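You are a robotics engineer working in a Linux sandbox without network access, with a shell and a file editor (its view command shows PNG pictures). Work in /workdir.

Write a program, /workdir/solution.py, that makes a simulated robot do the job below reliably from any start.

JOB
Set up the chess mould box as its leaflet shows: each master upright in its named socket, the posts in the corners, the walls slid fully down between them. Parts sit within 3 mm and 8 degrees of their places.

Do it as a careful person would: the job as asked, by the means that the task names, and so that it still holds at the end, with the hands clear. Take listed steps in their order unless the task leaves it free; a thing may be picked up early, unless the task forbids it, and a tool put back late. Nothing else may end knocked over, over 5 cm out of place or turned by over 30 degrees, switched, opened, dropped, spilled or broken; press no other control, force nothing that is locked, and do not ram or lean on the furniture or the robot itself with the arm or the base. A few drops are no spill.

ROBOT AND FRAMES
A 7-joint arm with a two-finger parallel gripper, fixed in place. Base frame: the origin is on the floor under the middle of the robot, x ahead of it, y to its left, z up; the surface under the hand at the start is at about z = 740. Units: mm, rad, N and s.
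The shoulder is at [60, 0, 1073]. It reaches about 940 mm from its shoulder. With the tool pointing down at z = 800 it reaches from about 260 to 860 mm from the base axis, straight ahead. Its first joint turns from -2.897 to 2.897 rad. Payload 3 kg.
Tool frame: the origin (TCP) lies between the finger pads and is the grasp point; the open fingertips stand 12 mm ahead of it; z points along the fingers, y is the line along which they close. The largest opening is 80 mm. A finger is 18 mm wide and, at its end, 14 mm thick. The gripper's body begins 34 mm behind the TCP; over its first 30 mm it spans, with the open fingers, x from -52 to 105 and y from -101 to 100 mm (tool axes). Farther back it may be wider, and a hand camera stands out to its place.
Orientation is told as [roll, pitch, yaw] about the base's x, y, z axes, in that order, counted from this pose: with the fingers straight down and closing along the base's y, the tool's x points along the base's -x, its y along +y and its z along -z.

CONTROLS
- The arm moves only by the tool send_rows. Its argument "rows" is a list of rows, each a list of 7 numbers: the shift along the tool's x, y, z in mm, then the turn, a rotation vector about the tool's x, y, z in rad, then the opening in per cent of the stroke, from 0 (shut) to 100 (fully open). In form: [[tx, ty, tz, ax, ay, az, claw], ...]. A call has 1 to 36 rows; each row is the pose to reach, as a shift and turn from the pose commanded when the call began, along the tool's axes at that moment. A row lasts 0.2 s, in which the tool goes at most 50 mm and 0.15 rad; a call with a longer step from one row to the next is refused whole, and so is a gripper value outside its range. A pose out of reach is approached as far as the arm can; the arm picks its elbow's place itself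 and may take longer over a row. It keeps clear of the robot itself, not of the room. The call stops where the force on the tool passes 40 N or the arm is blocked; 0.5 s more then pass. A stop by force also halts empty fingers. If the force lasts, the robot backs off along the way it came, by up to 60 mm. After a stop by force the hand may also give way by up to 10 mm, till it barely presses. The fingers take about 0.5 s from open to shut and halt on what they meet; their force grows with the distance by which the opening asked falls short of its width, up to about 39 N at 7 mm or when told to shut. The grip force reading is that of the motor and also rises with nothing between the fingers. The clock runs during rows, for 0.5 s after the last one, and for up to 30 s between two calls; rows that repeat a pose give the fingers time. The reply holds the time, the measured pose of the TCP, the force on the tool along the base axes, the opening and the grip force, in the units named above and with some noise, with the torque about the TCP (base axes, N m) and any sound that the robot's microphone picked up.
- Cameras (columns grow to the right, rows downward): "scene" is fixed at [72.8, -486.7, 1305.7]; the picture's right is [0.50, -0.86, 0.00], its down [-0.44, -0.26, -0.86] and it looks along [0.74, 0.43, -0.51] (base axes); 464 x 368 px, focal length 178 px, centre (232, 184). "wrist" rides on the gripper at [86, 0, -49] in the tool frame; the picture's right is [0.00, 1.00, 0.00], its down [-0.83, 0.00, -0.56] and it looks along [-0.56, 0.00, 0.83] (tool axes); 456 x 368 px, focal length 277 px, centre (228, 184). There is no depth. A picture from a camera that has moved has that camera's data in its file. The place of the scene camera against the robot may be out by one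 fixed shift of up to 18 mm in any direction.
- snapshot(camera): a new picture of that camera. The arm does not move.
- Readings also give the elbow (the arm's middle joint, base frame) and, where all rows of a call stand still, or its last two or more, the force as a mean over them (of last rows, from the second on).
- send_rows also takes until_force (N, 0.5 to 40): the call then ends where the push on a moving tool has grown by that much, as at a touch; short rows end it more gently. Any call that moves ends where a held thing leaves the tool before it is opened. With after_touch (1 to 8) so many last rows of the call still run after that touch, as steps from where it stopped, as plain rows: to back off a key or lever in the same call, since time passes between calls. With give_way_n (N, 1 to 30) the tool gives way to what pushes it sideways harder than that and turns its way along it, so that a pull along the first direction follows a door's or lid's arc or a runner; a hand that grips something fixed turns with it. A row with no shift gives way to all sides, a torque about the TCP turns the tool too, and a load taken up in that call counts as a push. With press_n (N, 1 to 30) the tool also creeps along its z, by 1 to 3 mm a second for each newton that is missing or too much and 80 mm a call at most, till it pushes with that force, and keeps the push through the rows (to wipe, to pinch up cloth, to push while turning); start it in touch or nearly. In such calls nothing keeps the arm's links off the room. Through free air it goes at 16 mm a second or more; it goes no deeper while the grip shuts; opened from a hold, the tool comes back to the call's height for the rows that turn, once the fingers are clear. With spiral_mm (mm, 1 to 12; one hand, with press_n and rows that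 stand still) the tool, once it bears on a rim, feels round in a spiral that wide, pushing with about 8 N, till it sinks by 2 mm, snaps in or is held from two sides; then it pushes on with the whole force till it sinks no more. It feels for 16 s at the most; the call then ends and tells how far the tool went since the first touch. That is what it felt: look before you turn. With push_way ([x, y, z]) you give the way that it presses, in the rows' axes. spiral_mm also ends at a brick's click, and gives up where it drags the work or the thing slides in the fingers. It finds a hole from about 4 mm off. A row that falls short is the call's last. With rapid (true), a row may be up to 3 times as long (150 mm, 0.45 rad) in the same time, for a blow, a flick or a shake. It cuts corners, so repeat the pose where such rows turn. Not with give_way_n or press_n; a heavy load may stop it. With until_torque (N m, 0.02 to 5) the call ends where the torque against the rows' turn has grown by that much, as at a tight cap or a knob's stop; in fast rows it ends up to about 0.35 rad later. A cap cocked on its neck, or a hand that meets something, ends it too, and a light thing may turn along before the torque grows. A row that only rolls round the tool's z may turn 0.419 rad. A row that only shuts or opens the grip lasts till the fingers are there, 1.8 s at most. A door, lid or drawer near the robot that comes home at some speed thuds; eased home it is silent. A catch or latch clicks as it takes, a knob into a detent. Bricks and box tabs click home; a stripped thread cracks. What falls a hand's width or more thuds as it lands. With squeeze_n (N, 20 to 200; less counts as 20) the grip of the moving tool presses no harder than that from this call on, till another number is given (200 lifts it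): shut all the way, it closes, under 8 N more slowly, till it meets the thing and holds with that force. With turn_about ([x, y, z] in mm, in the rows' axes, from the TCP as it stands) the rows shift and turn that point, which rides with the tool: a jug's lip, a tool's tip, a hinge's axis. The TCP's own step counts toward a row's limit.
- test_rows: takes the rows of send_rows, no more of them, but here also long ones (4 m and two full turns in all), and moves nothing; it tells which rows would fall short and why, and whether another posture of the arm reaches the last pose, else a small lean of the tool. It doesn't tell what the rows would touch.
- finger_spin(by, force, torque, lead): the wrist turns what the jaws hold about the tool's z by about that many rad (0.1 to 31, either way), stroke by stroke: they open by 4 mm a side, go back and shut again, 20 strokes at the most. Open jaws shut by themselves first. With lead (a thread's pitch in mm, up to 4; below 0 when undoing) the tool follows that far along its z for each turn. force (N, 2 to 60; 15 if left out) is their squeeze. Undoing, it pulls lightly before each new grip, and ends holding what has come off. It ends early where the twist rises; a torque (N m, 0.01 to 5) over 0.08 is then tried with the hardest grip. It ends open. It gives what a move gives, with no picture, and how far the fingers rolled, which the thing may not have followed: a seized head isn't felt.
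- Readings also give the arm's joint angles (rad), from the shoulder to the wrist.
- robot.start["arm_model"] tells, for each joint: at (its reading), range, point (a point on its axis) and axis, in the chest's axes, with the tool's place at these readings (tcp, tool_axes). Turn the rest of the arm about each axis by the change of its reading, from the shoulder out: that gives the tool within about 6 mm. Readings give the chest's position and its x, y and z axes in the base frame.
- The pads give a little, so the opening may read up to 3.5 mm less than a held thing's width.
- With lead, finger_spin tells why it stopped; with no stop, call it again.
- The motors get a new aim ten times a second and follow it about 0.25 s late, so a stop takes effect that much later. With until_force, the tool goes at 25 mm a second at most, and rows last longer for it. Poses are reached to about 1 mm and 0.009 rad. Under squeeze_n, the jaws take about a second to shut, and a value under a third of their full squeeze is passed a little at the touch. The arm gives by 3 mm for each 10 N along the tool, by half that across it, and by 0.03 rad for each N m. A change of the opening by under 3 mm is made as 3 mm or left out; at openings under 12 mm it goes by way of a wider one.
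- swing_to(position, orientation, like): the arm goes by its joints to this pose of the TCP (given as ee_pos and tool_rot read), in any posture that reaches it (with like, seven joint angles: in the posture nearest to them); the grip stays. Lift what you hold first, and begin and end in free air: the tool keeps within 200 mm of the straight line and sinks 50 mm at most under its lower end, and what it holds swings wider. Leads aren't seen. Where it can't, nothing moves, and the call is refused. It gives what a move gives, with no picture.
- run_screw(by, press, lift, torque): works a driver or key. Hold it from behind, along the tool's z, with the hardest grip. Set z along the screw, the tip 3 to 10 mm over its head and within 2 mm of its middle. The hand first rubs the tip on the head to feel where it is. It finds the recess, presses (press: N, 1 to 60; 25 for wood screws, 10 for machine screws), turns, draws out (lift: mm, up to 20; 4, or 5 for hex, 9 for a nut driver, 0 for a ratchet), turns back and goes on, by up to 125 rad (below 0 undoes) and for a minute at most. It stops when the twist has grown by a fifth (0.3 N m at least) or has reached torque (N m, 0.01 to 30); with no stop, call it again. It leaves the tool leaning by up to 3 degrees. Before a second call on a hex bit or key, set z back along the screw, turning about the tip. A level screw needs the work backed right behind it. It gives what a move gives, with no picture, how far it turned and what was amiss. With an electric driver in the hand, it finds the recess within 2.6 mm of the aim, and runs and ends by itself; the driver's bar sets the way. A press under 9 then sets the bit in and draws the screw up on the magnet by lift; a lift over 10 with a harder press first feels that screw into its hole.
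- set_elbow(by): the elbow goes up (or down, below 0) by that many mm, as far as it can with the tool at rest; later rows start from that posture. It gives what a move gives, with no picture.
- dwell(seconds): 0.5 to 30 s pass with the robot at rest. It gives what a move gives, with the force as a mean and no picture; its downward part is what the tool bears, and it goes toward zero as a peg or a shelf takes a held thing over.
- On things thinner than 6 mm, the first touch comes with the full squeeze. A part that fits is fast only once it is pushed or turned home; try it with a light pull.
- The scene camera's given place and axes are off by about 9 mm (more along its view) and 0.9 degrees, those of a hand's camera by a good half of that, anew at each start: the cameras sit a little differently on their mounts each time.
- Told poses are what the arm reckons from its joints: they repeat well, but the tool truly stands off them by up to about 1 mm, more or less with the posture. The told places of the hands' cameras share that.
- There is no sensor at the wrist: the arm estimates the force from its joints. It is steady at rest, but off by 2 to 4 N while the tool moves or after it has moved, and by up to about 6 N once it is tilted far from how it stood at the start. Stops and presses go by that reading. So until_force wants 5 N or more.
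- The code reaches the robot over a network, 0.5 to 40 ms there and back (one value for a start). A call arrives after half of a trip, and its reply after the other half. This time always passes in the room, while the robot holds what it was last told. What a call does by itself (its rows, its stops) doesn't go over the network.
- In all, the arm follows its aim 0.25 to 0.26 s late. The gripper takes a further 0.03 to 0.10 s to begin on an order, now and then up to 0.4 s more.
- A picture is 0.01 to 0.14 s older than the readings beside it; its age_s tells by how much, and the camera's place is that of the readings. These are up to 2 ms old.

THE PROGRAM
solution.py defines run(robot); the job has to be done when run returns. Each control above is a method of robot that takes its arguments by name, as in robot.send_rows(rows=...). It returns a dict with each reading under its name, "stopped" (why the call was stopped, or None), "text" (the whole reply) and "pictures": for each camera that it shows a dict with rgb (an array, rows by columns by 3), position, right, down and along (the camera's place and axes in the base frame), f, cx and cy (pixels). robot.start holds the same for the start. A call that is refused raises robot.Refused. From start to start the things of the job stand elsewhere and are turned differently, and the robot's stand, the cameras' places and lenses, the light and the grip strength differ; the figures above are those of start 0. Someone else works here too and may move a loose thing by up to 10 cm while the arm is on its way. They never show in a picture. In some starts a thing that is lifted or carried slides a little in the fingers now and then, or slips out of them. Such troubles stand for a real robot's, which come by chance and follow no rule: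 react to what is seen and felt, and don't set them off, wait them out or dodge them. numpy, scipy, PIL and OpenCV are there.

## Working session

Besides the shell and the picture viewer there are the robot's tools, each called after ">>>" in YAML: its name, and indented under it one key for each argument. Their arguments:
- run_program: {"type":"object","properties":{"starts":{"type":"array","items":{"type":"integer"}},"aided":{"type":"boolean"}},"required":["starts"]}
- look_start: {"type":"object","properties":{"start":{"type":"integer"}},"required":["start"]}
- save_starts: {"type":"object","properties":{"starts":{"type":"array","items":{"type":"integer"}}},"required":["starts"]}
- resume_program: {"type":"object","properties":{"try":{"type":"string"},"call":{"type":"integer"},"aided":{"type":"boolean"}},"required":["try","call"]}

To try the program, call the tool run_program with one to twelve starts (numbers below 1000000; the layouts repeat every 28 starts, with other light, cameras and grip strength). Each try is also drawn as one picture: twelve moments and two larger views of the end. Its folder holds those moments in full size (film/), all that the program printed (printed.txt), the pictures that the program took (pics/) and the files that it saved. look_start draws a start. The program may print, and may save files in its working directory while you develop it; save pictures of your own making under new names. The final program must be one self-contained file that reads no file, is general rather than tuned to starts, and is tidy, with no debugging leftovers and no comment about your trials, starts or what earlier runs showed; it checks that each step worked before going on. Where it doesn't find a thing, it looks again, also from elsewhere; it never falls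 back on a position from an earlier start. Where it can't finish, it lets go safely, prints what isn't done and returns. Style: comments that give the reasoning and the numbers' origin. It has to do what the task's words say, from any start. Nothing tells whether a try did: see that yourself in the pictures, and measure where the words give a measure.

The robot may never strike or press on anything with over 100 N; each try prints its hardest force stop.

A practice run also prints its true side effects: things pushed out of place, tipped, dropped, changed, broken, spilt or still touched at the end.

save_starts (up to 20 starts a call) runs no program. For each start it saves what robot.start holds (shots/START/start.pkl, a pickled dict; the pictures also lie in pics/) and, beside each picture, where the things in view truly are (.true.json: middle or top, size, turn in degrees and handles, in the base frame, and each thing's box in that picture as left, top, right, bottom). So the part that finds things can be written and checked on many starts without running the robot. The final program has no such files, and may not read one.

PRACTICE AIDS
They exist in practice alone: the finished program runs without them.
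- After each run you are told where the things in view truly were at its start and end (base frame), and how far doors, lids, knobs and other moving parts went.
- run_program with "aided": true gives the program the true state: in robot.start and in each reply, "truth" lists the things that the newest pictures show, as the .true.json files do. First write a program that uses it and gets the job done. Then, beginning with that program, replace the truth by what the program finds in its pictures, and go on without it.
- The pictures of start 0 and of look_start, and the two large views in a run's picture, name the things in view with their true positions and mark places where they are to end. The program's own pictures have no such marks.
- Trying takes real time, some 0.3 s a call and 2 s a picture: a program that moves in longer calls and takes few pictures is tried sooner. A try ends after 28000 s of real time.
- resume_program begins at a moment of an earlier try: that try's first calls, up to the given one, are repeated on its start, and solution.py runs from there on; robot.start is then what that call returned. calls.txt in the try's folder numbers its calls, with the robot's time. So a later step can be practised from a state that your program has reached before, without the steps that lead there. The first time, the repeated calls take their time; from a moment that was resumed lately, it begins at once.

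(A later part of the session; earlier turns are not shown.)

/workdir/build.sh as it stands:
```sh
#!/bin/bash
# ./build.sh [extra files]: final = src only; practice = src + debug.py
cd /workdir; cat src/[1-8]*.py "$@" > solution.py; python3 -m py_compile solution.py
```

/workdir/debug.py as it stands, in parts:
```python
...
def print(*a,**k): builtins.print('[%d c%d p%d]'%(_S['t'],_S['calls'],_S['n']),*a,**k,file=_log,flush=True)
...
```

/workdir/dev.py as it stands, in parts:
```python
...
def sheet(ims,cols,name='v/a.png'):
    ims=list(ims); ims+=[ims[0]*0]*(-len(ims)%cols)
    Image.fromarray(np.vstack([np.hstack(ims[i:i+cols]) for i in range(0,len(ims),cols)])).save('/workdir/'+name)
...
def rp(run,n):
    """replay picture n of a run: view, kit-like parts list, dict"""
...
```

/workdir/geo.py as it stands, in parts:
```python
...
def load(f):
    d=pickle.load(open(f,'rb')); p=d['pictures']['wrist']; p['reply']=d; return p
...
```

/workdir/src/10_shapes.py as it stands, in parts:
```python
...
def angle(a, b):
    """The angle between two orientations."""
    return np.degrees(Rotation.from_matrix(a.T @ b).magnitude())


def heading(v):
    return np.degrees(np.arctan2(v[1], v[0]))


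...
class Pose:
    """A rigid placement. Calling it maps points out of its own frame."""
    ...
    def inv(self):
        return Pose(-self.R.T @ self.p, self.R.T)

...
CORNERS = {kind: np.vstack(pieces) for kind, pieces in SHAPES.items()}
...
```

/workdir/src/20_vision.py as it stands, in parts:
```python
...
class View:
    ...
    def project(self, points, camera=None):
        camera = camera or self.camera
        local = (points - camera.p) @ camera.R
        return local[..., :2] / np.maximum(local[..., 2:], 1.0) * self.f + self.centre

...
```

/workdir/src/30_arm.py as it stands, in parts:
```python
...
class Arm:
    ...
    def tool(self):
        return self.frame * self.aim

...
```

```bash
cd /workdir && cat src/60_job.py; cat dev.py ed.py lg.sh t3.py
```

```text
# ---------------------------------------------------------------------------- handling

# How high over its foot each part is taken, and its width there. The masters are taken where the
# pads bridge collar and head, the knight by the flats of its head.
GRIP_HEIGHT = {'queen': 47, 'king': 48, 'bishop': 36, 'knight': 38, 'pawn': 35, 'rook': 39, 'post': 64}
WIDTH = {'queen': 19, 'king': 20, 'bishop': 16.5, 'knight': 10, 'pawn': 14.5, 'rook': 20.5, 'post': 20,
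         'long': 5, 'short': 5}
# For walls: lean, offset toward the camera, and height. A lean gives the reach for the far racks.
WALL_GRIPS = ((0, 0, 56), (10, 0, 62), (15, 5, 66), (20, 10, 68), (22, 20, 68), (26, 20, 68))


def grips(kind, pose):
    """Tool poses in which the part can be taken, the best first, each with the part's width there."""
    if kind in WALLS and pose.tilt < 35:
        pose = stood_up(pose) if pose.tilt < 8 else pose
        for lean, offset, height in WALL_GRIPS:
            for side in equivalents(kind, pose):
                # 47 mm from the wall's end, the camera sees that end's whole height.
                yield side * Pose([47 - offset - CORNERS[kind][:, 0].max(), 0, height], down(0, lean)), WIDTH[kind]
    elif pose.tilt < 35:
        anyhow = np.arange(0, 360, 15) - heading(pose.R[:, 0])
        spins = {'post': range(0, 360, 90), 'knight': (90, 270)}.get(kind, anyhow)
        # A knight whose flats are out of reach is taken by its corners and moved to a free place first.
        for spins, width in [(spins, WIDTH[kind])] + [(anyhow, 22)] * (kind == 'knight'):
            for lean in (0, 12, 22):
                tools = [spun(pose, spin) * Pose(GRIP_HEIGHT[kind] * UP, down(0, lean)) for spin in spins]
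                yield from ((tool, width) for tool in sorted(tools, key=lambda tool: angle(tool.R, down())))


def squared(kind, hold):
    """The part's pose in the tool's frame once the flat pads have centred it and lined it up."""
    across = np.array([0.0, 1.0, 0.0])
    if kind in SOCKETS and kind != 'knight':
        normal = unit(across - (across @ hold.R[:, 2]) * hold.R[:, 2])
    else:
        normal = max(np.hstack([hold.R, -hold.R]).T, key=lambda axis: axis @ across)
    hold = Pose(R=Rotation.align_vectors([across], [normal])[0].as_matrix()) * hold
    return hold.shifted(-hold([0, 0, HEIGHT[kind] / 2])[1] * across)


class Job:
    def __init__(self, robot):
        self.arm = Arm(robot)
        self.kit = Kit(robot, self.arm)
        self.part = self.hold = None            # the part in the fingers, and its pose in the tool's frame
        self.sure = True                        # whether it is still held as it was taken

    def allows(self, relief, tool, opening):
        return self.arm.reaches(tool) and relief.clearance(tool(hand_points(opening))) > 0

    def destination(self, kind, goal, hold, relief):
        """The way of putting the part in its place that suits the hand best; None if there is none."""
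        options = [(target, target * hold.inv()) for target in equivalents(kind, goal)]
        options = [(angle(tool.R, down(-90 * (kind == 'long'))), target) for target, tool in options
                   if tool.tilt > 150 and self.allows(relief, tool, WIDTH[kind] + 8)]
        return min(options, key=lambda option: option[0])[1] if options else None

    def choose_grip(self, kind, pose, options, goal, relief):
        """The first usable grip, its opening and whether it can take the part all the way; or None."""
        second = None
        for room in (22, 10):
            for tool, width in options:
                if self.allows(relief, tool, width + room):
                    second = second or (tool, width + room, False)
                    if width == WIDTH[kind] and self.destination(kind, goal, tool.inv() * pose, relief):
                        return tool, width + room, True
        return second

    def grip_for(self, part, goal):
        """A grip for a loose part. After more than one failure it is approached from another side."""
        options = sorted(grips(part.kind, part.pose), key=lambda grip: sum(angle(grip[0].R, R) < 40 for R in part.failed[1:]))
        return self.choose_grip(part.kind, part.pose, options, goal, Relief(self.kit.pieces(part), 2))

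    def next_grip(self, kind, pose, tool, goal, relief):
        """A grip for a part that this tool pose has put down. The fingers never leave a free-standing wall,
        which topples at 4 degrees, so they keep to the same end of it."""
        options = [grip for grip in grips(kind, pose) if kind not in WALLS or angle(grip[0].R, tool.R) < 90]
        grip = self.choose_grip(kind, pose, options, goal, relief)
        return grip if grip and grip[2] else None

    def pick(self, part, goal):
        arm, kit = self.arm, self.kit
        for attempt in range(3):                # look from above, until that changes nothing
            grip = self.grip_for(part, goal)
            if not grip:
                raise Trouble(f'there is no way to grip the {part.kind}')
            tool, opening, direct = grip
            above = tool.shifted((SAFE_Z - 12 - tool(hand_points(opening))[:, 2].min()) * UP)
            if attempt and np.linalg.norm(above.p - arm.tool.p) < 4 and angle(above.R, arm.tool.R) < 8:
                break
            kit.rise()
            arm.claw = opening
            kit.travel(above)
            if not kit.refit(part, [kit.look()]):
                part.pose, part.failed = None, part.failed + [tool.R]
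                raise Trouble(f'the {part.kind} is not where it was')
        part.failed.append(tool.R)              # until it has worked
        arm.claw = opening
        arm.move(above)
        self.take(part, tool, direct)
        part.failed.pop()

    def take(self, part, tool, direct):
        """Brings the open fingers round the part, looks once more and shuts them."""
        arm = self.arm
        arm.ease(tool)
        before, view = part.pose, self.kit.look()
        there = self.kit.refit(part, [view], 0.45)
        if not there or np.linalg.norm(part.pose.p - before.p) > 4:
            part.pose = None
            raise Trouble(f'the {part.kind} is not between the fingers')
        self.part, self.hold, self.sure = part, view.tool.inv() * part.pose, direct
        arm.grip(0)
        if abs(arm.opening - WIDTH[part.kind]) < 3:
            self.hold = squared(part.kind, self.hold)
        elif direct or arm.opening < 2:
            self.let_go()
            raise Trouble(f'the grip on the {part.kind} is {arm.opening} mm wide')

    def check_hold(self):
        """Looks at the held part. Gives the picture if it sits as before; otherwise notes its new pose."""
        part, view = self.part, self.kit.look()
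        if self.arm.opening < 2:
            raise Dropped('the fingers are empty')
        expected = view.tool * self.hold
        pose, share = pose_in_hand(part.kind, expected, view, self.kit.pieces(part))
        foot = CORNERS[part.kind][CORNERS[part.kind][:, 2] < 1]
        moved = np.linalg.norm(pose(foot) - expected(foot), axis=1).max()
        if moved < 2.5 and share > 0.3:
            part.at(expected)
            return view
        print(f'the {part.kind} has moved in the fingers')
        self.sure = self.sure and share > 0.55 and moved < 12 and part.kind not in WALLS
        self.hold = view.tool.inv() * pose
        part.at(pose)
        return None

    def carry(self, target):
        """Takes the part to just over this pose, looking at it on the way. Gives the last picture,
        or None if the part has moved in the fingers."""
        arm = self.arm
        points = np.vstack([hand_points(arm.opening), self.hold(SKINS[self.part.kind])])
        route = Relief(self.kit.pieces(self.part), 6).route(arm, points, arm.tool, target * self.hold.inv())
        unseen = 30
        for pose in route:
            step = np.linalg.norm(pose.p - arm.tool.p) + angle(pose.R, arm.tool.R)
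            if step > 2:
                arm.ease(pose)
                unseen += step
            if unseen > 35 and pose is not route[-1]:
                if not self.check_hold():
                    return None
                unseen = 0
        return self.check_hold()

    def lower(self, tool, beyond):
        """Goes down to this pose and a little beyond, until the part bears. Gives the height that was left."""
        self.arm.move(tool.shifted(-beyond * UP), 15, guard=7)
        return self.arm.frame(self.arm.measured.p)[2] - tool.p[2]

    def let_go(self):
        part, self.part = self.part, None
        part.at(self.arm.tool * self.hold)
        self.arm.grip(min(max(self.arm.opening, WIDTH[part.kind]) + 8, 80))
        return part

    def seat(self, target):
        """Puts a master into its socket or a post into its hole."""
        arm, kit = self.arm, self.kit
        view = self.carry(Pose([*target.p[:2], 6], target.R))
        if not view:
            return
        if not kit.check_base(view, self.part):
            raise Trouble('the base is not where it was')
        tool = kit.base * target * self.hold.inv()
        arm.ease(tool.shifted((3 - target.p[2]) * UP))
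        if self.lower(tool, 3) > 2.5:           # it stands on the rim
            arm.send([arm.tool] * 30, press_n=10, spiral_mm=3)
            if arm.tool.p[2] - tool.p[2] > 2.5:
                raise Trouble(f'the {self.part.kind} does not go in')
        self.finish(target)

    def finish(self, target):
        """Lets go, backs off and looks whether the part stays in its place."""
        part = self.let_go()
        part.at(self.kit.base * target)
        self.kit.rise()
        view = self.kit.look()
        self.kit.check_base(view)
        if not self.kit.refit(part, [view]):
            part.pose = None
            raise Trouble(f'the {part.kind} is not in its place')
        if part.kind == 'king':
            self.kit.read_cross(part)

    def slide_in(self, slot):
        """Raises a wall outside its two posts, brings it over them and slides it down their slots."""
        arm, kit, half = self.arm, self.kit, CORNERS[self.part.kind][:, 0].max()
        out = unit(slot.p * [1, 1, 0])
        if not self.carry(slot.shifted(36 * out + 3 * UP)):
            return
        # Leaning in by 6 degrees, a wall that slips here comes to rest against the posts.
        leaning = Rotation.from_rotvec(np.radians(6) * np.cross(out, UP)).as_matrix() @ slot.R
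        for height in (5, 45, POST_TOP_Z + 6):
            away = 15.5 + (POST_TOP_Z - height) * np.tan(np.radians(6))
            arm.ease(Pose(slot.p + away * out + height * UP, leaning) * self.hold.inv())
            if not self.check_hold():
                return
        near = np.sign((self.hold.R.T @ [1, 0, 0])[0])          # the end that the camera sees

        def entering(along, depth, raised):
            """The tool with the wall's near corner this deep in its slot and the far one raised."""
            corner = np.array([near * half, 0, 0])
            wall = Pose().nudged([near * along, 0, POST_TOP_Z - depth, 0, near * raised / (2 * half), 0], corner)
            return kit.base * slot * wall * self.hold.inv()

        arm.ease(entering(-2, -3, 8))
        view = self.check_hold()
        if not view:
            return
        if not kit.check_base(view, self.part):
            raise Trouble('the base is not where it was')
        # The slots are 1 mm wider and the gap 1 mm longer than the wall. The near corner goes in first, with
        # room to spare, and is pushed to the back of its slot, so that the far corner clears the other post.
        for along, depth, raised in ((-2, -3, 8), (-2, 4, 8), (1.5, 4, 8), (1.5, 5, 0), (0, 7, 0), (0, 16, 0)):
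            arm.ease(entering(along, depth, raised), 15)
        if not self.check_hold():               # a corner on top of a post swings the wall before it is felt
            return
        arm.move(entering(0, POST_TOP_Z - 5, 0), 25, guard=15)
        if self.lower(entering(0, POST_TOP_Z, 0), 3) > 2.5:
            raise Trouble('the wall does not go down')
        self.finish(slot)

    def free_spot(self, R, goal):
        """The nearest bare place on the board where the held part can rest in this attitude and be
        gripped again."""
        kind, hold = self.part.kind, self.hold
        relief, body = Relief(self.kit.pieces(self.part), 14), SKINS[kind] @ R.T
        rest = Pose([0, 0, BOARD_Z - body[:, 2].min()], R)
        hand = (rest * hold.inv())(hand_points(self.arm.opening + 8))
        i, j = np.nonzero(relief.floor(np.vstack([rest(SKINS[kind]), hand]))[::3, ::3] <= 0.1)
        places = np.c_[relief.CORNER + 6 * relief.CELL * np.c_[i, j], 0 * i]
        low, high = np.array([BOARD_X, BOARD_Y]).T + [[8], [-8]]
        places = places[((places[:, :2] + body.min(0)[:2] > low) & (places[:, :2] + body.max(0)[:2] < high)).all(1)]
        relief = Relief(self.kit.pieces(self.part), 6)
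        for place in places[np.argsort(np.linalg.norm(places - self.part.pose.p, axis=1))][:150]:
            spot = rest.shifted(place)
            if self.arm.reaches(spot * hold.inv()) and self.next_grip(kind, spot, spot * hold.inv(), goal, relief):
                return spot
        return None

    def set_down(self, goal):
        """Stands the part on the board so that it can be gripped anew."""
        upright = stood_up(self.part.pose)
        attitudes = [spun(upright, spin).R for spin in (0, 30, -30, 60, -60, 90, -90, 135, -135, 180)]
        spot = next(filter(None, (self.free_spot(R, goal) for R in attitudes)), None)
        if not spot:
            raise Trouble('there is no room to put the part down')
        if self.carry(spot.shifted(6 * UP)):
            tool = spot * self.hold.inv()
            self.lower(tool, min(15, tool(hand_points(20))[:, 2].min() - BOARD_Z - 1))
            part = self.let_go()
            part.at(spot)
            if part.kind not in WALLS:
                self.kit.survey(spot.p)
                return
            self.kit.refit(part, [self.kit.look()], 0.45, (14, 8, 4, 2, 2))
            grip = self.next_grip(part.kind, part.pose, tool, goal, Relief(self.kit.pieces(part), 2))
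            self.take(part, grip[0] if grip else self.arm.tool, bool(grip))

    def deliver(self, goal):
        """Brings the held part to its place or, failing that, puts it down again."""
        for _ in range(8):
            if not self.part:
                return
            kind = self.part.kind
            target = self.sure and self.destination(kind, goal, self.hold, Relief(self.kit.pieces(self.part), 2))
            try:
                if not target:
                    self.set_down(goal)
                elif kind in WALLS:
                    self.slide_in(target)
                else:
                    self.seat(target)
            except Trouble as trouble:
                if isinstance(trouble, Dropped) or not self.part:
                    raise
                print(f'{trouble}; putting the {kind} down')
                self.sure = False
                self.check_hold()
        if self.part:
            raise Trouble('the part could not be put down in a good place')

    def abandon(self):
        """Frees the hand after a mishap, lowering first whatever it may still hold."""
        if self.part:
            if self.arm.opening > 2:
                self.lower(self.arm.tool, self.arm.tool(hand_points(20))[:, 2].min() - BOARD_Z)
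            part = self.let_go()
            part.pose = None
        self.kit.rise()

    def open_steps(self):
        return [(kind, goal) for kind, goal in STEPS if not self.kit.placed(kind, goal)]

    def advance(self):
        """Works on the first step that is not done."""
        kind, goal = self.open_steps()[0]
        in_place = [self.kit.placed(*step) for step in STEPS]
        loose = [part for part in self.kit.parts if part.kind == kind and part.pose and part not in in_place]
        if not loose:
            raise Trouble(f'the {kind} is missing')
        loose.sort(key=lambda part: np.linalg.norm(part.pose.p))
        part = next((part for part in loose if self.grip_for(part, goal)), loose[0])
        self.pick(part, goal)
        self.deliver(goal)

    def work(self):
        self.kit.find_board()
        self.kit.take_stock()
        for _ in range(24):
            try:
                if not self.open_steps():
                    self.kit.survey([0, 0])
                    if not self.open_steps():
                        return
                self.advance()
            except Trouble as trouble:
                print(f'{trouble}; looking again')
                where = self.arm.tool.p
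                self.abandon()
                self.kit.recover(where)


def run(robot):
    job = Job(robot)
    try:
        job.work()
    except (Trouble, robot.Refused) as trouble:
        print(f'giving up: {trouble}')
        job.abandon()
    job.kit.rise()
    left = [kind for kind, _ in job.open_steps()]
    print('not done: ' + ', '.join(left) if left else 'the mould box is set up')
import glob,pickle,time,json,sys
for _f in sorted(glob.glob('/workdir/src/[1-8]*.py')): exec(compile(open(_f).read(),_f,'exec'))
from PIL import Image
np.set_printoptions(suppress=True,precision=2,linewidth=170)
STARTS=[1,4,7,13,14,20,24,26]
def ld(s,n): return pickle.load(open(f'/workdir/runs/012_start{s}/{n}.pkl','rb'))
def true_frame(s):
    T=json.load(open(glob.glob(f'/workdir/shots/{s%28}/**/*scene.true.json',recursive=True)[0]))['things']
    ws=[t for t in T if 'wall' in t['name']]; psi=ws[0]['yaw']; O=np.mean([t['centre'] for t in ws],0)+turn('z',psi)@[0,242.5,0]; O[2]=765
    B=Pose(O,turn('z',psi))
    return B,[(next(k for k in COLOURS if k in t['name']),B.inv()*Pose([*t['centre'][:2],749],turn('z',t['yaw']))) for t in T if any(k in t['name'] for k in COLOURS)]
def draw(view,things,scale=1,hand=False):
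    im=cv2.resize(view.rgb.astype(np.uint8),None,fx=scale,fy=scale,interpolation=cv2.INTER_CUBIC)
    for k,p in things:
        X=list(marks(view,k,p))[0]
        for u in (view.project(X)+.5)*scale-.5:
            if abs(u).max()<5000: cv2.circle(im,tuple(np.rint(u).astype(int).tolist()),int(scale>2),(255,0,255),-1)
    if hand:
        for h in view.hand: cv2.polylines(im,[cv2.convexHull(np.rint((view.project(h)+.5)*scale-.5).astype(np.int32))],True,(0,255,255))
    return im[::-1,::-1]
def sheet(ims,cols,name='v/a.png'):
    ims=list(ims); ims+=[ims[0]*0]*(-len(ims)%cols)
    Image.fromarray(np.vstack([np.hstack(ims[i:i+cols]) for i in range(0,len(ims),cols)])).save('/workdir/'+name)
def setup(s):
    B,things=true_frame(s); b,c=[Pose(*p) for p in pickle.load(open('/workdir/cal.pkl','rb'))[s]]; F=(B*b).inv()
    def V(n):
        v=View(ld(s,n)['pictures']['wrist'],F,c,80 if n[0] in 'cmw' and len(n)==2 else 30 if n[:4] in('long','shor') else 44)
        if 'Palette' in globals() and n!='c2': v.looks_like=pal.sort(v.rgb)
        return v
    if 'Palette' in globals(): pal=Palette(V('c2'),Pose())
    return V,things
def mask(v,pieces):
    m=np.zeros(v.rgb.shape[:2],np.uint8)
    for p in pieces:
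        if v.depth(p).min()>5: cv2.fillConvexPoly(m,cv2.convexHull(np.rint(v.project(p)).astype(np.int32)),1)
    return m
def rp(run,n):
    """replay picture n of a run: view, kit-like parts list, dict"""
    d=pickle.load(open(sorted(glob.glob(f'/workdir/runs/{run}*/p{n:03d}.pkl'),key=len)[0],'rb'))
    v=View(d['pic'],Pose(*d['frame']),Pose(*d['corr']),d['opening'])
    if d['grey'] is not None:
        key=tuple(d['grey'])
        if key not in _pals:
            fake=View(d['pic']); fake.rgb=np.ones_like(fake.rgb)*d['grey']; fake.project=lambda p:np.zeros((len(p),2))+50
            _pals[key]=Palette(fake,Pose())
        v.looks_like=_pals[key].sort(v.rgb)
    parts=[(k,p and Pose(*p)) for k,p in d['parts']]
    return v,parts,d
_pals={}
def pcs(parts,but=None): return [p(x) for i,(k,p) in enumerate(parts) if p and i!=but for x in SHAPES[k]]

def crop(v,things,pt,w=60,h=50,sc=4):
    im=draw(v,things,sc)[::-1,::-1]; u=(v.project(np.array([pt]))[0]*sc).astype(int)
    im=np.pad(im,((900,900),(900,900),(0,0))); u+=900
    return im[u[1]-h*sc:u[1]+h*sc,u[0]-w*sc:u[0]+w*sc][::-1,::-1]
def sub(p,*pairs):
    p='/workdir/'+p; s=open(p).read()
    for a,b in zip(pairs[::2],pairs[1::2]):
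        assert a in s,(p,a)
        s=s.replace(a,b)
    open(p,'w').write(s)
def between(p,a,b,new):
    p='/workdir/'+p; s=open(p).read(); i=s.index(a); j=s.index(b,i+1) if b else len(s)
    open(p,'w').write(s[:i]+new+s[j:])
#!/bin/bash
# terse log: lg.sh RUN [from to]
for d in runs/$1*; do echo "== $d"; grep -v "seek\|hold True\|   base\|   lower left -\?[01]\.\|gripped\|DONE True\|END\|calibrated True\|   cross\|SURVEY \[  0 235\|as much as was asked\|it sank and" $d/log.txt | sed -E 's/ y-?[0-9.]+ t0\.[0-9]$//; s/^\[[0-9]+ /[/; s/ +/ /g' | awk '/PICK/{if(l)printf "%s ",w; l=$0; w=substr($4,1,2); next} {if(l){print ""; print l; l=""} print}' | cut -c1-140 | sed -n "${2:-1},${3:-40}p"; done
from dev import *
import collections
S=collections.defaultdict(list)
for run in sys.argv[1:]:
 for dd in sorted(glob.glob(f'runs/{run}*')):
  for f in sorted(glob.glob(dd+'/p*.pkl')):
    n=int(f[-7:-4]); 
    if pickle.load(open(f,'rb'))['held'] is None: continue
    v,parts,d=rp(dd[5:]+'/',n) if 0 else rp(dd[5:],n)
    k=parts[d['held']][0]; e=v.tool*Pose(*d['hold']); F=Pose(*d['frame']); c=e([0,0,HEIGHT[k]/2])
    T=[t for t in d['truth'] or [] if k in t['name']]
    if not T: continue
    t=min(T,key=lambda t:np.linalg.norm(F(t['centre'])-c)); err=F(t['centre'])-c
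    t0=time.time(); p,q=pose_in_hand(k,e,v,pcs(parts,d['held'])); t0=time.time()-t0
    foot=CORNERS[k][CORNERS[k][:,2]<1]; mv=np.linalg.norm(p(foot)-e(foot),axis=1).max()
    real=np.linalg.norm(err)>2.5
    if real or mv>2.5 or q<.45: print(dd[5:],n,k,'true',err,'t%s'%t['tilt'],'| mv %.1f q%.2f'%(mv,q),'left',F(t['centre'])-p([0,0,HEIGHT[k]/2]),'t%.0f'%p.tilt)
    else: S[k].append((mv,q,t0))
for k,a in S.items(): a=np.array(a); print(k,len(a),'mv max %.1f mean %.1f q min %.2f med %.2f t %.2f'%(a[:,0].max(),a[:,0].mean(),a[:,1].min(),np.median(a[:,1]),a[:,2].mean()))
```

```bash
cd /workdir && ls runs | tail -30; ls runs/016_start13 | head -20; ls runs/016_start13/film; tail -60 runs/016_start13/log.txt | cut -c1-200
```

```text
008_start0
009_start1
009_start11
009_start13
009_start21
009_start3
009_start4
009_start6
009_start7
010_start14
011_start11
011_start21
011_start4
011_start7
012_start1
012_start13
012_start14
012_start20
012_start24
012_start26
012_start4
012_start7
013_start14
014_start14
015_start14
015_start2
016_start13
016_start2
016_start21
016_start4
calls.txt
film
film.png
log.txt
p002.pkl
p003.pkl
p004.pkl
p005.pkl
p006.pkl
p007.pkl
p008.pkl
p009.pkl
p010.pkl
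p011.pkl
p012.pkl
p013.pkl
p014.pkl
p015.pkl
p016.pkl
p017.pkl
00_0s.png
01_35s.png
02_64s.png
03_101s.png
04_131s.png
05_210s.png
06_265s.png
07_371s.png
08_463s.png
09_637s.png
10_750s.png
11_859s.png
[854 c557 p209]    hold True q0.89 d[0.2 0.1 1.5] at [-124.  178.  -10.]  (true-est [-0.6  1.8  0.6] y0 t4)
[854 c557 p209] the part could not be put down in a good place; looking again
[856 c558 p209]       stop: stopped in row 4: the force on the tool changed by as much as was asked; th [0.6, -0.4, 0.5] 4.7
[856 c558 p209]    lower left -5.7
[858 c560 p209] giving up: the arm fell short
[859 c561 p209] Traceback (most recent call last):
  File "solution.py", line 1359, in work
    self.advance()
    ~~~~~~~~~~~~^^
  File "solution.py", line 1348, in advance
    self.deliver(goal)
    ~~~~~~~~~~~~^^^^^^
  File "solution.py", line 1324, in deliver
    raise Trouble('the part could not be put down in a good place')
<run_path>.Trouble: the part could not be put down in a good place

During handling of the above exception, another exception occurred:

Traceback (most recent call last):
  File "solution.py", line 1370, in run
    job.work()
    ~~~~~~~~^^
  File "solution.py", line 1363, in work
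    self.abandon()
    ~~~~~~~~~~~~^^
  File "solution.py", line 1333, in abandon
    self.kit.rise()
    ~~~~~~~~~~~~~^^
  File "solution.py", line 863, in rise
    self.arm.move(tool.shifted(lack * UP), 80)
    ~~~~~~~~~~~~~^^^^^^^^^^^^^^^^^^^^^^^^^^^^^
  File "solution.py", line 662, in move
    return self.send(poses + [goal] * 2, **how)
           ~~~~~~~~~^^^^^^^^^^^^^^^^^^^^^^^^^^^
  File "solution.py", line 647, in send
    raise Trouble(stop or 'the arm fell short')
<run_path>.Trouble: the arm fell short

During handling of the above exception, another exception occurred:

Traceback (most recent call last):
  File "solution.py", line 1438, in run
    try: _run(_Robot(robot))
         ~~~~^^^^^^^^^^^^^^^
  File "solution.py", line 1373, in run
    job.abandon()
    ~~~~~~~~~~~^^
  File "solution.py", line 1333, in abandon
    self.kit.rise()
    ~~~~~~~~~~~~~^^
  File "solution.py", line 863, in rise
    self.arm.move(tool.shifted(lack * UP), 80)
    ~~~~~~~~~~~~~^^^^^^^^^^^^^^^^^^^^^^^^^^^^^
  File "solution.py", line 662, in move
    return self.send(poses + [goal] * 2, **how)
           ~~~~~~~~~^^^^^^^^^^^^^^^^^^^^^^^^^^^
  File "solution.py", line 647, in send
    raise Trouble(stop or 'the arm fell short')
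<run_path>.Trouble: the arm fell short
```

View /workdir/start0/pics/000_scene.png

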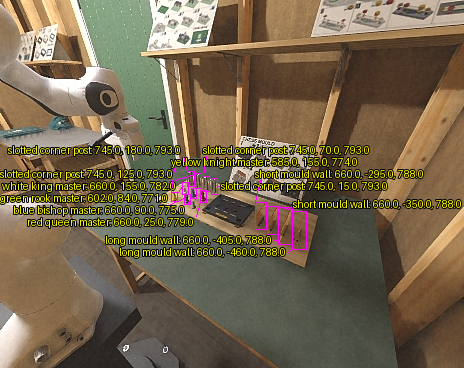

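```bash
cd /workdir && grep -v "seek" runs/016_start13/log.txt | sed -n '/PICK long/,$p' | head -120 | cut -c1-170; sed -n 500,512p runs/016_start13/calls.txt | cut -c1-250; sed -n 550,562p runs/016_start13/calls.txt | cut -c1-250
```

```text
[620 c378 p140] PICK long [   1.  -270.2  -16. ] y-0.1 t0.5
[629 c384 p142]    gripped 4.7 yaw 0 tilt 15 q0.91 d[ 0.2  0.  -0. ]  (true-est [ 0.1  0.6 -0.1] y0 t0)
[632 c386 p143]    hold True q0.80 d[ 0.8 -0.1  1.9] at [   1. -270.    2.]  (true-est [-1.2  0.1 -0.5] y0 t0)
[634 c388 p144]    hold True q0.86 d[ 1.3 -0.1  2.3] at [ -38. -257.    2.]  (true-est [-0.9  0.5 -0.5] y0 t0)
[637 c390 p145]    hold True q0.87 d[ 2.  -0.   3.4] at [ -77. -244.    3.]  (true-est [-0.7 -0.2 -0.7] y0 t0)
[640 c392 p146]    hold True q0.82 d[ 0.3 -0.1  1.5] at [-117. -232.    3.]  (true-est [-0.8  0.6  0.2] y0 t0)
[644 c395 p147]    hold True q0.80 d[-0.3  0.1  1.1] at [-124. -253.  -10.]  (true-est [-1.2  0.7 -0.3] y0 t0)
[646 c397 p148]    hold True q0.82 d[ 0.1 -0.6  1.6] at [-144. -266.  -10.]  (true-est [-1.   0.5 -0.3] y0 t0)
[653 c401 p149]    hold True q0.84 d[-0.  -0.4  1.4] at [-144. -214.  -19.]  (true-est [-0.4  0.9 -0.8] y0 t0)
[657 c404 p150]    hold True q0.84 d[-0.1 -0.5  1.2] at [-138. -161.   -8.]  (true-est [-1.   1.1 -0.8] y0 t0)
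[661 c406 p151]    hold True q0.84 d[-0.1 -0.   1.2] at [-129. -108.   -8.]  (true-est [-1.   0.5 -0.3] y0 t0)
[664 c408 p152]    hold True q0.83 d[-0.   0.1  0.8] at [-122.  -56.  -11.]  (true-est [-1.  1. -1.] y0 t0)
[667 c410 p153]    hold True q0.83 d[-0.  -0.1  0.9] at [-114.   -3.   -8.]  (true-est [-0.2  0.6 -1.4] y0 t0)
[670 c412 p154]    hold True q0.84 d[-0.  -0.4  1.7] at [-107.   51.   -9.]  (true-est [-0.5  0.7 -0.6] y0 t0)
[673 c414 p155]    hold True q0.83 d[-0.   0.2  1.1] at [-99. 104. -10.]  (true-est [-0.5  0.7 -0.8] y0 t0)
[678 c417 p156]    hold True q0.83 d[-0.2 -0.2  2. ] at [-92. 156.   2.]  (true-est [-0.7  0.  -0.6] y0 t0)
[681 c419 p157]    hold True q0.82 d[-0.1 -1.5  2.1] at [-84. 208.   1.]  (true-est [-1.   0.6 -0.3] y0 t0)
[685 c422 p158]    hold True q0.84 d[-0.   0.2  1.8] at [-39. 204. -10.]  (true-est [-0.8  0.5 -0.5] y0 t0)
[690 c425 p159]    hold True q0.84 d[-0.1 -1.4  2.7] at [  6. 199.   2.]  (true-est [-0.7  0.1 -0.3] y0 t0)
[693 c427 p160]    hold True q0.81 d[-0.  -1.2  1.7] at [ 50. 194.   2.]  (true-est [-0.5  0.1 -0.6] y0 t0)
[695 c429 p161]    hold True q0.83 d[-0.  -1.3  2.2] at [ 96. 189.   2.]  (true-est [-0.3 -0.2 -0. ] y0 t1)
[698 c431 p162]    hold True q0.82 d[-0.  -1.6  2.5] at [ 96. 143.   3.]  (true-est [ 0.1  0.5 -0.6] y0 t0)
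[701 c433 p163]    hold True q0.82 d[-0.1 -1.3  2.1] at [96. 97.  2.]  (true-est [-0.4  0.6 -0.1] y0 t0)
[704 c435 p164]    hold True q0.81 d[-0.1 -1.7  2.6] at [96. 51.  2.]  (true-est [-0.9  0.1 -0.2] y0 t0)
[707 c437 p165]    hold True q0.80 d[-0.  -0.7  1.9] at [95.  5.  2.]  (true-est [-0.5  0.4 -0.1] y0 t0)
[708 c439 p166]    hold True q0.79 d[-0.  -0.2  1.3] at [92.  0.  1.]  (true-est [-0.2  0.6 -0.8] y0 t0)
[710 c441 p167]    hold True q0.85 d[ 0.4 -0.2  2.3] at [79.  0.  5.]  (true-est [-0.6  0.6 -0.4] y0 t6)
[713 c443 p168]    hold True q0.84 d[ 0.6 -0.3  1.8] at [75. -0. 45.]  (true-est [-0.6  0.5 -0.5] y0 t6)
[716 c445 p169]    hold True q0.79 d[-0.1  0.9  1.2] at [71. -0. 82.]  (true-est [-0.6  0.4 -1.1] y0 t6)
[717 c447 p170]    hold True q0.79 d[-0.1  1.   0.4] at [55. -2. 83.]  (true-est [-0.   0.4 -1. ] y0 t2)
[717 c447 p170]    base q0.62 d[0.8 0.6 0. ] [0.1 0.1 0. ] y0.1 t0.0
[725 c454 p171]    hold True q0.79 d[-0.7 -1.6  3. ] at [56.  0. 60.]  (true-est [-0.1  0.6 -0.5] y0 t0)
[730 c456 p171]       stop: stopped in row 4: the force on the tool changed by as much as was asked; th [0.1, -1.6, 1.0] 4.7
[730 c456 p171]    lower left 1.1
[733 c459 p172]    base q0.73 d[-0.4  0.4  0. ] [-0.3  0.5  0. ] y0.4 t0.0
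[733 c459 p172]    DONE True long q0.75 d[-0.3  0.5  0. ]  (true-est [ 0.4 -0.5  0.6] y0 t0)
[733 c459 p172] PICK long [   0.9 -325.4  -16. ] y-0.0 t0.9
[743 c465 p174]    gripped 4.7 yaw 0 tilt 26 q0.94 d[ 0.5 -0.1  0. ]  (true-est [-0.5  1.1 -0.2] y0 t0)
[746 c467 p175] the long has moved in the fingers
[746 c467 p175]    hold False q0.85 d[ 1.5 -0.1  1.6] at [   3. -325.    1.]  (true-est [-1.2  0.2  0.8] y0 t0)
[746 c467 p175] SETDOWN [   3.1 -324.7    1. ] y-0.0 t0.9
[749 c469 p176]    hold True q0.85 d[-0.4 -0.   0.4] at [ -49. -297.    2.]  (true-est [-1.8  0.2  0.4] y0 t0)
[753 c471 p177]    hold True q0.82 d[ 1.8 -0.1  1. ] at [-100. -269.    1.]  (true-est [-2.1  1.   0.8] y0 t0)
[756 c473 p178]    hold True q0.81 d[ 2.3 -0.1  2.1] at [-152. -240.    1.]  (true-est [-2.2  0.9  0.3] y0 t0)
[761 c476 p179]    hold True q0.83 d[ 1.3 -0.1 -0.1] at [-156. -182.  -10.]  (true-est [-1.9  1.3  0.4] y0 t0)
[764 c478 p180]    hold True q0.83 d[ 0.9 -0.1  0.7] at [-161. -122.  -10.]  (true-est [-2.2  0.4  0.8] y0 t0)
[769 c481 p181]    hold True q0.86 d[ 0.2 -0.6  1.1] at [-166.  -64.    1.]  (true-est [-2.7  0.7 -0.1] y0 t0)
[773 c483 p182]    hold True q0.83 d[ 1.6 -0.   1.8] at [-171.   -5.    0.]  (true-est [-2.9  0.7  0.5] y0 t0)
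[777 c486 p183]    hold True q0.84 d[ 1.8 -0.1  1.9] at [-175.   52.  -10.]  (true-est [-1.7  0.7  0.2] y0 t0)
[781 c488 p184]    hold True q0.85 d[ 1.1 -0.1  0.9] at [-179.  112.  -11.]  (true-est [-2.5  1.2  0.5] y0 t0)
[785 c491 p185]    hold True q0.85 d[ 1.1 -0.   0.9] at [-135.  119.    1.]  (true-est [-2.8  0.5 -0. ] y0 t0)
[788 c493 p186]    hold True q0.83 d[ 0.3 -0.  -0.1] at [-90. 126.   1.]  (true-est [-2.7  0.8 -0.2] y0 t0)
[792 c496 p187]    hold True q0.87 d[-1.3  0.   0. ] at [-45. 132.  -9.]  (true-est [-2.2  0.6 -0.3] y0 t0)
[795 c498 p188]    hold True q0.86 d[ 0.1 -0.  -0.2] at [ -0. 139.  -9.]  (true-est [-1.4  0.6  1. ] y0 t0)
[795 c499 p189]    hold True q0.86 d[-0.5 -0.  -0.9] at [ -0. 139.  -9.]  (true-est [-1.4  0.8  1. ] y0 t0)
[797 c500 p189]       stop: stopped in row 5: the force on the tool changed by as much as was asked; th [-0.1, -1.2, 1.8] 4.7
[797 c500 p189]    lower left -0.3
[804 c507 p191] the arm fell short; putting the long down
[804 c508 p192] the long has moved in the fingers
[804 c508 p192]    hold False q0.90 d[ 0.2 -0.1 -0.9] at [ -1. 140. -19.]  (true-est [-1.7  1.1  4.1] y0 t0)
[804 c508 p192] SETDOWN [ -0.5 139.9 -19.2] y-0.2 t1.2
[807 c511 p193] the long has moved in the fingers
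[807 c511 p193]    hold False q0.83 d[ 0.5 -0.1  0.6] at [ -1. 140.  -3.]  (true-est [-2.4  1.2  3.3] y0 t1)
[807 c511 p193] SETDOWN [ -1.4 139.6  -3.4] y-0.2 t1.5
[810 c514 p194]    hold True q0.83 d[ 0.3 -0.1  1. ] at [ -0. 138.  -8.]  (true-est [-2.1  1.4  2.2] y0 t2)
[811 c516 p195]    hold True q0.83 d[-0.1 -0.2  0.6] at [-10. 140.  -9.]  (true-est [-2.1  0.7  2.9] y0 t1)
[813 c517 p195]       stop: stopped in row 5: the force on the tool changed by as much as was asked; th [-0.2, -1.6, 0.3] 4.7
[813 c517 p195]    lower left -1.4
[819 c524 p197] the arm fell short; putting the long down
[819 c525 p198] the long has moved in the fingers
[819 c525 p198]    hold False q0.90 d[-0.2 -0.   0.4] at [-12. 140. -18.]  (true-est [-1.1  1.1  3.2] y0 t0)
[819 c525 p198] SETDOWN [-12.2 139.6 -18.3] y-0.4 t1.3
[822 c528 p199]    hold True q0.85 d[ 0.  -0.1  1.4] at [-13. 140.  -7.]  (true-est [-2.1  1.6  3.5] y0 t1)
[823 c530 p200]    hold True q0.84 d[ 0.4 -0.1  1.2] at [-10. 139.  -4.]  (true-est [-1.   1.2  3.5] y0 t2)
[825 c531 p200]       stop: stopped in row 6: the force on the tool changed by as much as was asked; th [1.3, -1.2, 0.6] 4.7
[825 c531 p200]    lower left -0.4
[834 c539 p203]    hold True q0.87 d[ 0.3 -0.1  1.7] at [-13. 140.  -6.]  (true-est [-0.7  0.   0.5] y0 t1)
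[837 c541 p204]    hold True q0.86 d[-0.  -0.4  1.6] at [-43. 166.  -6.]  (true-est [-0.9  0.1  1.2] y0 t1)
[841 c544 p205]    hold True q0.88 d[-0.1 -0.1  1.5] at [-75. 193.  -6.]  (true-est [-1.   0.6  1.3] y0 t2)
[844 c546 p206]    hold True q0.85 d[ 0.4 -0.1  1.2] at [-105.  220.   -6.]  (true-est [-1.3 -0.3  0.7] y0 t2)
[846 c548 p207]    hold True q0.89 d[-0.3  0.2  0.7] at [-112.  199.   -6.]  (true-est [-1.3  1.   0.8] y0 t1)
[850 c551 p208]    hold True q0.88 d[ 0.4 -0.4  0.4] at [-123.  188.   -6.]  (true-est [-0.6  0.7  0.3] y0 t2)
[854 c556 p208] the arm fell short; putting the long down
[854 c557 p209]    hold True q0.89 d[0.2 0.1 1.5] at [-124.  178.  -10.]  (true-est [-0.6  1.8  0.6] y0 t4)
[854 c557 p209] the part could not be put down in a good place; looking again
[856 c558 p209]       stop: stopped in row 4: the force on the tool changed by as much as was asked; th [0.6, -0.4, 0.5] 4.7
[856 c558 p209]    lower left -5.7
[858 c560 p209] giving up: the arm fell short
[859 c561 p209] Traceback (most recent call last):
  File "solution.py", line 1359, in work
    self.advance()
    ~~~~~~~~~~~~^^
  File "solution.py", line 1348, in advance
    self.deliver(goal)
    ~~~~~~~~~~~~^^^^^^
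  File "solution.py", line 1324, in deliver
    raise Trouble('the part could not be put down in a good place')
<run_path>.Trouble: the part could not be put down in a good place

During handling of the above exception, another exception occurred:

Traceback (most recent call last):
  File "solution.py", line 1370, in run
    job.work()
    ~~~~~~~~^^
  File "solution.py", line 1363, in work
    self.abandon()
    ~~~~~~~~~~~~^^
  File "solution.py", line 1333, in abandon
    self.kit.rise()
    ~~~~~~~~~~~~~^^
  File "solution.py", line 863, in rise
    self.arm.move(tool.shifted(lack * UP), 80)
    ~~~~~~~~~~~~~^^^^^^^^^^^^^^^^^^^^^^^^^^^^^
  File "solution.py", line 662, in move
    return self.send(poses + [goal] * 2, **how)
           ~~~~~~~~~^^^^^^^^^^^^^^^^^^^^^^^^^^^
  File "solution.py", line 647, in send
    raise Trouble(stop or 'the arm fell short')
<run_path>.Trouble: the arm fell short
500 797.5 s send_rows
501 798.6 s send_rows
502 798.6 s snapshot
503 799.7 s send_rows
504 801.2 s send_rows
505 801.2 s snapshot
506 802.7 s send_rows
507 804.4 s send_rows
508 804.4 s snapshot
509 806.4 s send_rows
510 807.4 s send_rows
511 807.4 s snapshot
512 808.9 s send_rows
550 850.0 s send_rows
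551 850.1 s snapshot
552 851.1 s send_rows
553 852.0 s send_rows
554 853.0 s send_rows
555 853.7 s send_rows
556 854.8 s send_rows
557 854.9 s snapshot
558 856.3 s send_rows
559 857.4 s send_rows
560 858.4 s send_rows
561 859.3 s send_rows
```

```bash
cd /workdir && cat > q.py <<'E'
from dev import *
for n in (189,190,191,192,196,197,198,201,202,203,207,208,209):
    v,parts,d=rp('016_start13',n)
    F=Pose(*d['frame']); aim=Pose(*d['aim'])
    print(n,d['calls'],'tool',v.tool.p,'robot',F.inv()(v.tool.p),'yaw %.0f tilt %.1f'%(heading(v.tool.R[:,1])-90,180-v.tool.tilt),'aim-tool',aim.p-v.tool.p,'ang %.1f'%angle(aim.R,v.tool.R),d['opening'])
print(F.inv().p,heading(F.inv().R[:,0]))
E
python3 q.py; cat runs/016_start13/printed.txt | tail -20
```

```text
189 499 tool [-52.5  139.93  60.43] robot [568.45 362.69 824.49] yaw -0 tilt 25.8 aim-tool [0.41 0.08 0.15] ang 0.2 4.7
190 502 tool [-51.43 140.54  53.59] robot [568.79 363.87 817.64] yaw 0 tilt 25.4 aim-tool [-0.04 -0.17  0.36] ang 0.2 12.9
191 505 tool [-36.63 140.33  49.21] robot [579.45 374.15 813.27] yaw 0 tilt 20.2 aim-tool [-0.14 -0.21  0.62] ang 4.1 12.9
192 508 tool [-36.62 140.35  49.26] robot [579.44 374.17 813.32] yaw 0 tilt 20.2 aim-tool [-0.15 -0.21  0.28] ang 2.7 4.7
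196 519 tool [-48.8  141.    50.05] robot [570.35 366.05 814.1 ] yaw 0 tilt 21.2 aim-tool [ 0.03 -0.15  0.2 ] ang 1.1 12.9
197 522 tool [-49.41 140.57  48.96] robot [570.21 365.31 813.01] yaw 0 tilt 19.1 aim-tool [ 0.05 -0.07  0.78] ang 3.3 12.9
198 525 tool [-49.41 140.56  49.02] robot [570.21 365.3  813.08] yaw 0 tilt 19.0 aim-tool [ 0.04 -0.02  0.12] ang 2.1 4.7
201 533 tool [-49.37 140.5   50.47] robot [570.29 365.29 814.53] yaw 0 tilt 21.4 aim-tool [-0.1   0.07  0.07] ang 1.4 12.9
202 536 tool [-49.24 140.56  48.65] robot [570.34 365.43 812.7 ] yaw -0 tilt 19.2 aim-tool [-0.04  0.01 -0.1 ] ang 3.4 12.9
203 539 tool [-50.18 140.47  59.12] robot [569.72 364.71 823.18] yaw -0 tilt 19.1 aim-tool [0.79 0.03 0.54] ang 2.1 4.7
207 548 tool [-140.87  220.21   59.65] robot [449.17 357.42 823.48] yaw -37 tilt 18.1 aim-tool [ 0.65 -0.07  0.17] ang 0.5 4.7
208 551 tool [-142.7   220.09   58.33] robot [447.96 356.04 822.16] yaw -62 tilt 19.5 aim-tool [ 0.56  0.09 -0.06] ang 10.8 4.7
209 557 tool [-140.58  212.12   53.51] robot [455.09 351.87 817.36] yaw -70 tilt 20.4 aim-tool [ 0.17 -0.12  0.86] ang 16.0 4.7
[704.4  300.28 764.42] 44.786693414660114
  File "solution.py", line 1438, in run
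    try: _run(_Robot(robot))
         ~~~~^^^^^^^^^^^^^^^
  File "solution.py", line 1373, in run
    job.abandon()
    ~~~~~~~~~~~^^
  File "solution.py", line 1333, in abandon
    self.kit.rise()
    ~~~~~~~~~~~~~^^
  File "solution.py", line 863, in rise
    self.arm.move(tool.shifted(lack * UP), 80)
    ~~~~~~~~~~~~~^^^^^^^^^^^^^^^^^^^^^^^^^^^^^
  File "solution.py", line 662, in move
    return self.send(poses + [goal] * 2, **how)
           ~~~~~~~~~^^^^^^^^^^^^^^^^^^^^^^^^^^^
  File "solution.py", line 647, in send
    raise Trouble(stop or 'the arm fell short')
<run_path>.Trouble: the arm fell short
```

```bash
cd /workdir && cat > solution.py <<'E'
def run(robot):
    print(robot.start['text'])
    print([ (j['at'],j['range']) for j in robot.start['arm_model']['joints']] if 'arm_model' in robot.start else list(robot.start))
    print(robot.test_rows(rows=[[0,0,0,0,0.1,0,16]])['text'])
    print(robot.test_rows(rows=[[0,0,0,0,-0.1,0,16]])['text'])
    print(robot.test_rows(rows=[[0,0,-50,0,0,0,16]])['text'])
E
```

```text
(no output)
```

>>> resume_program:
  try: "016_start13"
  call: 504

```text
start 13: the program crashed; ended at 801 s after 0 calls; force stops 0; side effects: none; picture: runs/017_start13/film.png
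truly, at the start (base frame, mm): blue bishop master middle [544.0, 460.0, 775.0], turned -45.0 degrees; white king master middle [499.0, 506.0, 782.0], turned -45.0 degrees; red queen master middle [590.0, 414.0, 779.0], turned -45.0 degrees; green rook master middle [491.0, 407.0, 771.0], turned -45.0 degrees; grey pawn master middle [537.0, 361.0, 768.0], turned -45.0 degrees; yellow knight master middle [446.0, 428.0, 774.0], turned -46.0 degrees; slotted corner post middle [658.0, 467.0, 793.0], turned -45.0 degrees; slotted corner post middle [619.0, 506.0, 793.0], turned -45.0 degrees; slotted corner post middle [580.0, 544.0, 793.0], turned -45.0 degrees; slotted corner post middle [541.0, 583.0, 793.0], turned -45.0 degrees; long mould wall middle [933.0, 71.0, 788.0], turned 45.0 degrees; long mould wall middle [894.0, 110.0, 788.0], turned 45.0 degrees; short mould wall middle [856.0, 148.0, 788.0], turned 45.0 degrees; short mould wall middle [817.0, 187.0, 788.0], turned 45.0 degrees
truly, at the end (base frame, mm): blue bishop master middle [687.0, 348.0, 786.0], turned -84.0 degrees; white king master middle [720.0, 315.0, 793.0], turned 136.0 degrees; green rook master middle [656.0, 318.0, 782.0], turned -46.0 degrees; yellow knight master middle [721.0, 252.0, 785.0], turned -44.0 degrees; slotted corner post middle [801.0, 281.0, 797.0], turned -135.0 degrees; slotted corner post middle [685.0, 397.0, 797.0], turned -135.0 degrees; slotted corner post middle [722.0, 202.0, 797.0], turned -135.0 degrees; slotted corner post middle [606.0, 318.0, 797.0], turned -45.0 degrees; long mould wall middle [604.0, 399.0, 788.0], turned 45.0 degrees; long mould wall middle [744.0, 340.0, 804.0], turned -45.0 degrees; short mould wall middle [856.0, 148.0,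 788.0], turned 45.0 degrees; short mould wall middle [817.0, 187.0, 788.0], turned 45.0 degrees; mould base middle [704.0, 300.0, 757.0], turned -45.0 degrees; chess mould parts board middle [721.0, 318.0, 750.0], turned -45.0 degrees; chess mould leaflet middle [923.0, 516.0, 873.0], turned -43.0 degrees
time_s: 801.2
ee_pos: [579.5, 373.9, 813.4]
tool_rot: [-0.002, -0.351, 0.784]
contact_force: [0.6, 0.0, -0.7]
mean force: [0.74, -0.16, -0.57]
ft_torque: [-0.01, -0.05, 0.08]
opening: 12.9
gripper_force: 0.0
joint angles: [0.435, 0.909, 0.291, 1.344, 2.845, -0.578, -3.126]
elbow: [320.0, 146.8, 1204.9]
joints allow a turn about the tool's z of: [0.0, 0.0]
chest position: [-0.0, 0.0, 1072.9]
chest axes: [[1.0, 0.0, 0.0], [0.0, 1.0, 0.0], [0.0, 0.0, 1.0]]
Traceback (most recent call last):
  File "solution.py", line 3, in run
    print([ (j['at'],j['range']) for j in robot.start['arm_model']['joints']] if 'arm_model' in robot.start else list(robot.start))
                                          ~~~~~~~~~~~~~~~~~~~~~~~~^^^^^^^^^^
KeyError: 'joints'
```

```bash
cd /workdir && ./build.sh debug.py && python3 - <<'E'
import pickle,pprint,glob
s=pickle.load(open('shots/13/start.pkl','rb'))
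print(list(s)); pprint.pprint(s['arm_model'],width=200); print(s['text'])
E
```

```text
['stopped', 'text', 'time_s', 'ee_pos', 'tool_rot', 'contact_force', 'ft_torque', 'opening', 'gripper_force', 'joint angles', 'elbow', 'chest position', 'chest axes', 'pictures', 'arm_model']
{'at': [1.20655, 0.04922, 0.0295, 2.21046, -0.00367, 0.88087, 1.23691],
 'axis': [[0.0, 0.0, 1.0], [-0.9344, 0.3563, 0.0], [0.0175, 0.0459, 0.9988], [-0.9445, 0.3285, 0.0015], [0.2527, 0.7295, -0.6356], [-0.9453, 0.3263, -0.0014], [0.0017, 0.0006, -1.0]],
 'point': [[60.0, 0.0, 0.0], [60.0, 0.0, 0.0], [65.5, 14.5, 315.6], [92.6, 92.3, 311.6], [207.0, 422.0, 131.2], [207.0, 422.0, 131.2], [235.9, 505.2, 24.3]],
 'range': [[-2.86234, 2.86234], [-1.72788, 1.72788], [-2.86234, 2.86234], [0.10472, 3.03687], [-2.86234, 2.86234], [-0.57596, 3.12414], [-3.64774, 2.07694]],
 'slides': [False, False, False, False, False, False, False],
 'tcp': [236.0, 505.3, -75.7],
 'tool_axes': [[-1.0, -0.0015, -0.0017], [-0.0015, 1.0, 0.0006], [0.0017, 0.0006, -1.0]]}
time_s: 0.0
ee_pos: [236.0, 505.3, 997.3]
tool_rot: [0.0, -0.002, 0.002]
contact_force: [0.0, 0.0, 0.0]
ft_torque: [0.0, 0.0, 0.0]
opening: 80.0
gripper_force: 0.0
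joint angles: [1.206, 0.049, 0.03, 2.21, -0.003, 0.881, 1.237]
elbow: [93.0, 92.1, 1385.1]
chest position: [-0.0, 0.0, 1072.9]
chest axes: [[1.0, 0.0, 0.0], [0.0, 1.0, 0.0], [0.0, 0.0, 1.0]]
```

```bash
cd /workdir
cat > q.py <<'E'
from dev import *
ims=[]
for run,n in (('016_start13',145),('016_start13',160),('016_start13',180),('016_start13',170),('016_start2',140),('016_start2',170),('016_start4',150),('016_start4',185),('016_start21',130),('016_start21',150),('016_start21',170),('016_start4',200)):
    v,parts,d=rp(run,n)
    if d['held'] is None: continue
    k=parts[d['held']][0]; e=v.tool*Pose(*d['hold'])
    im=v.rgb.astype(np.uint8).copy()
    for u in v.project(e(CORNERS[k])): 
        if abs(u).max()<1000: cv2.circle(im,tuple(np.rint(u+[25*np.sign(u[0]-228),0]).astype(int).tolist()),1,(255,0,255),-1)
    ims.append(cv2.resize(im[:,178:278],None,fx=1.5,fy=2,interpolation=cv2.INTER_CUBIC)); print(run,n,k,d['hold'][0])
sheet(ims,len(ims))
E
python3 q.py
```

```text
016_start13 145 long [-16.47   0.    72.83]
016_start13 160 long [-16.47   0.    72.83]
016_start13 180 long [-16.66  -0.39  85.24]
016_start13 170 long [-16.47   0.    72.83]
016_start2 140 long [-28.73   0.39  53.23]
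016_start2 170 long [-28.89  -0.    56.06]
016_start4 150 long [-18.43   0.    65.93]
016_start4 185 short [-4.22 -0.   55.97]
016_start21 130 long [-29.43   0.31  75.26]
016_start21 150 long [-18.2    0.    65.65]
016_start21 170 long [-28.93   0.    55.63]
016_start4 200 short [-3.83  0.   55.91]
```

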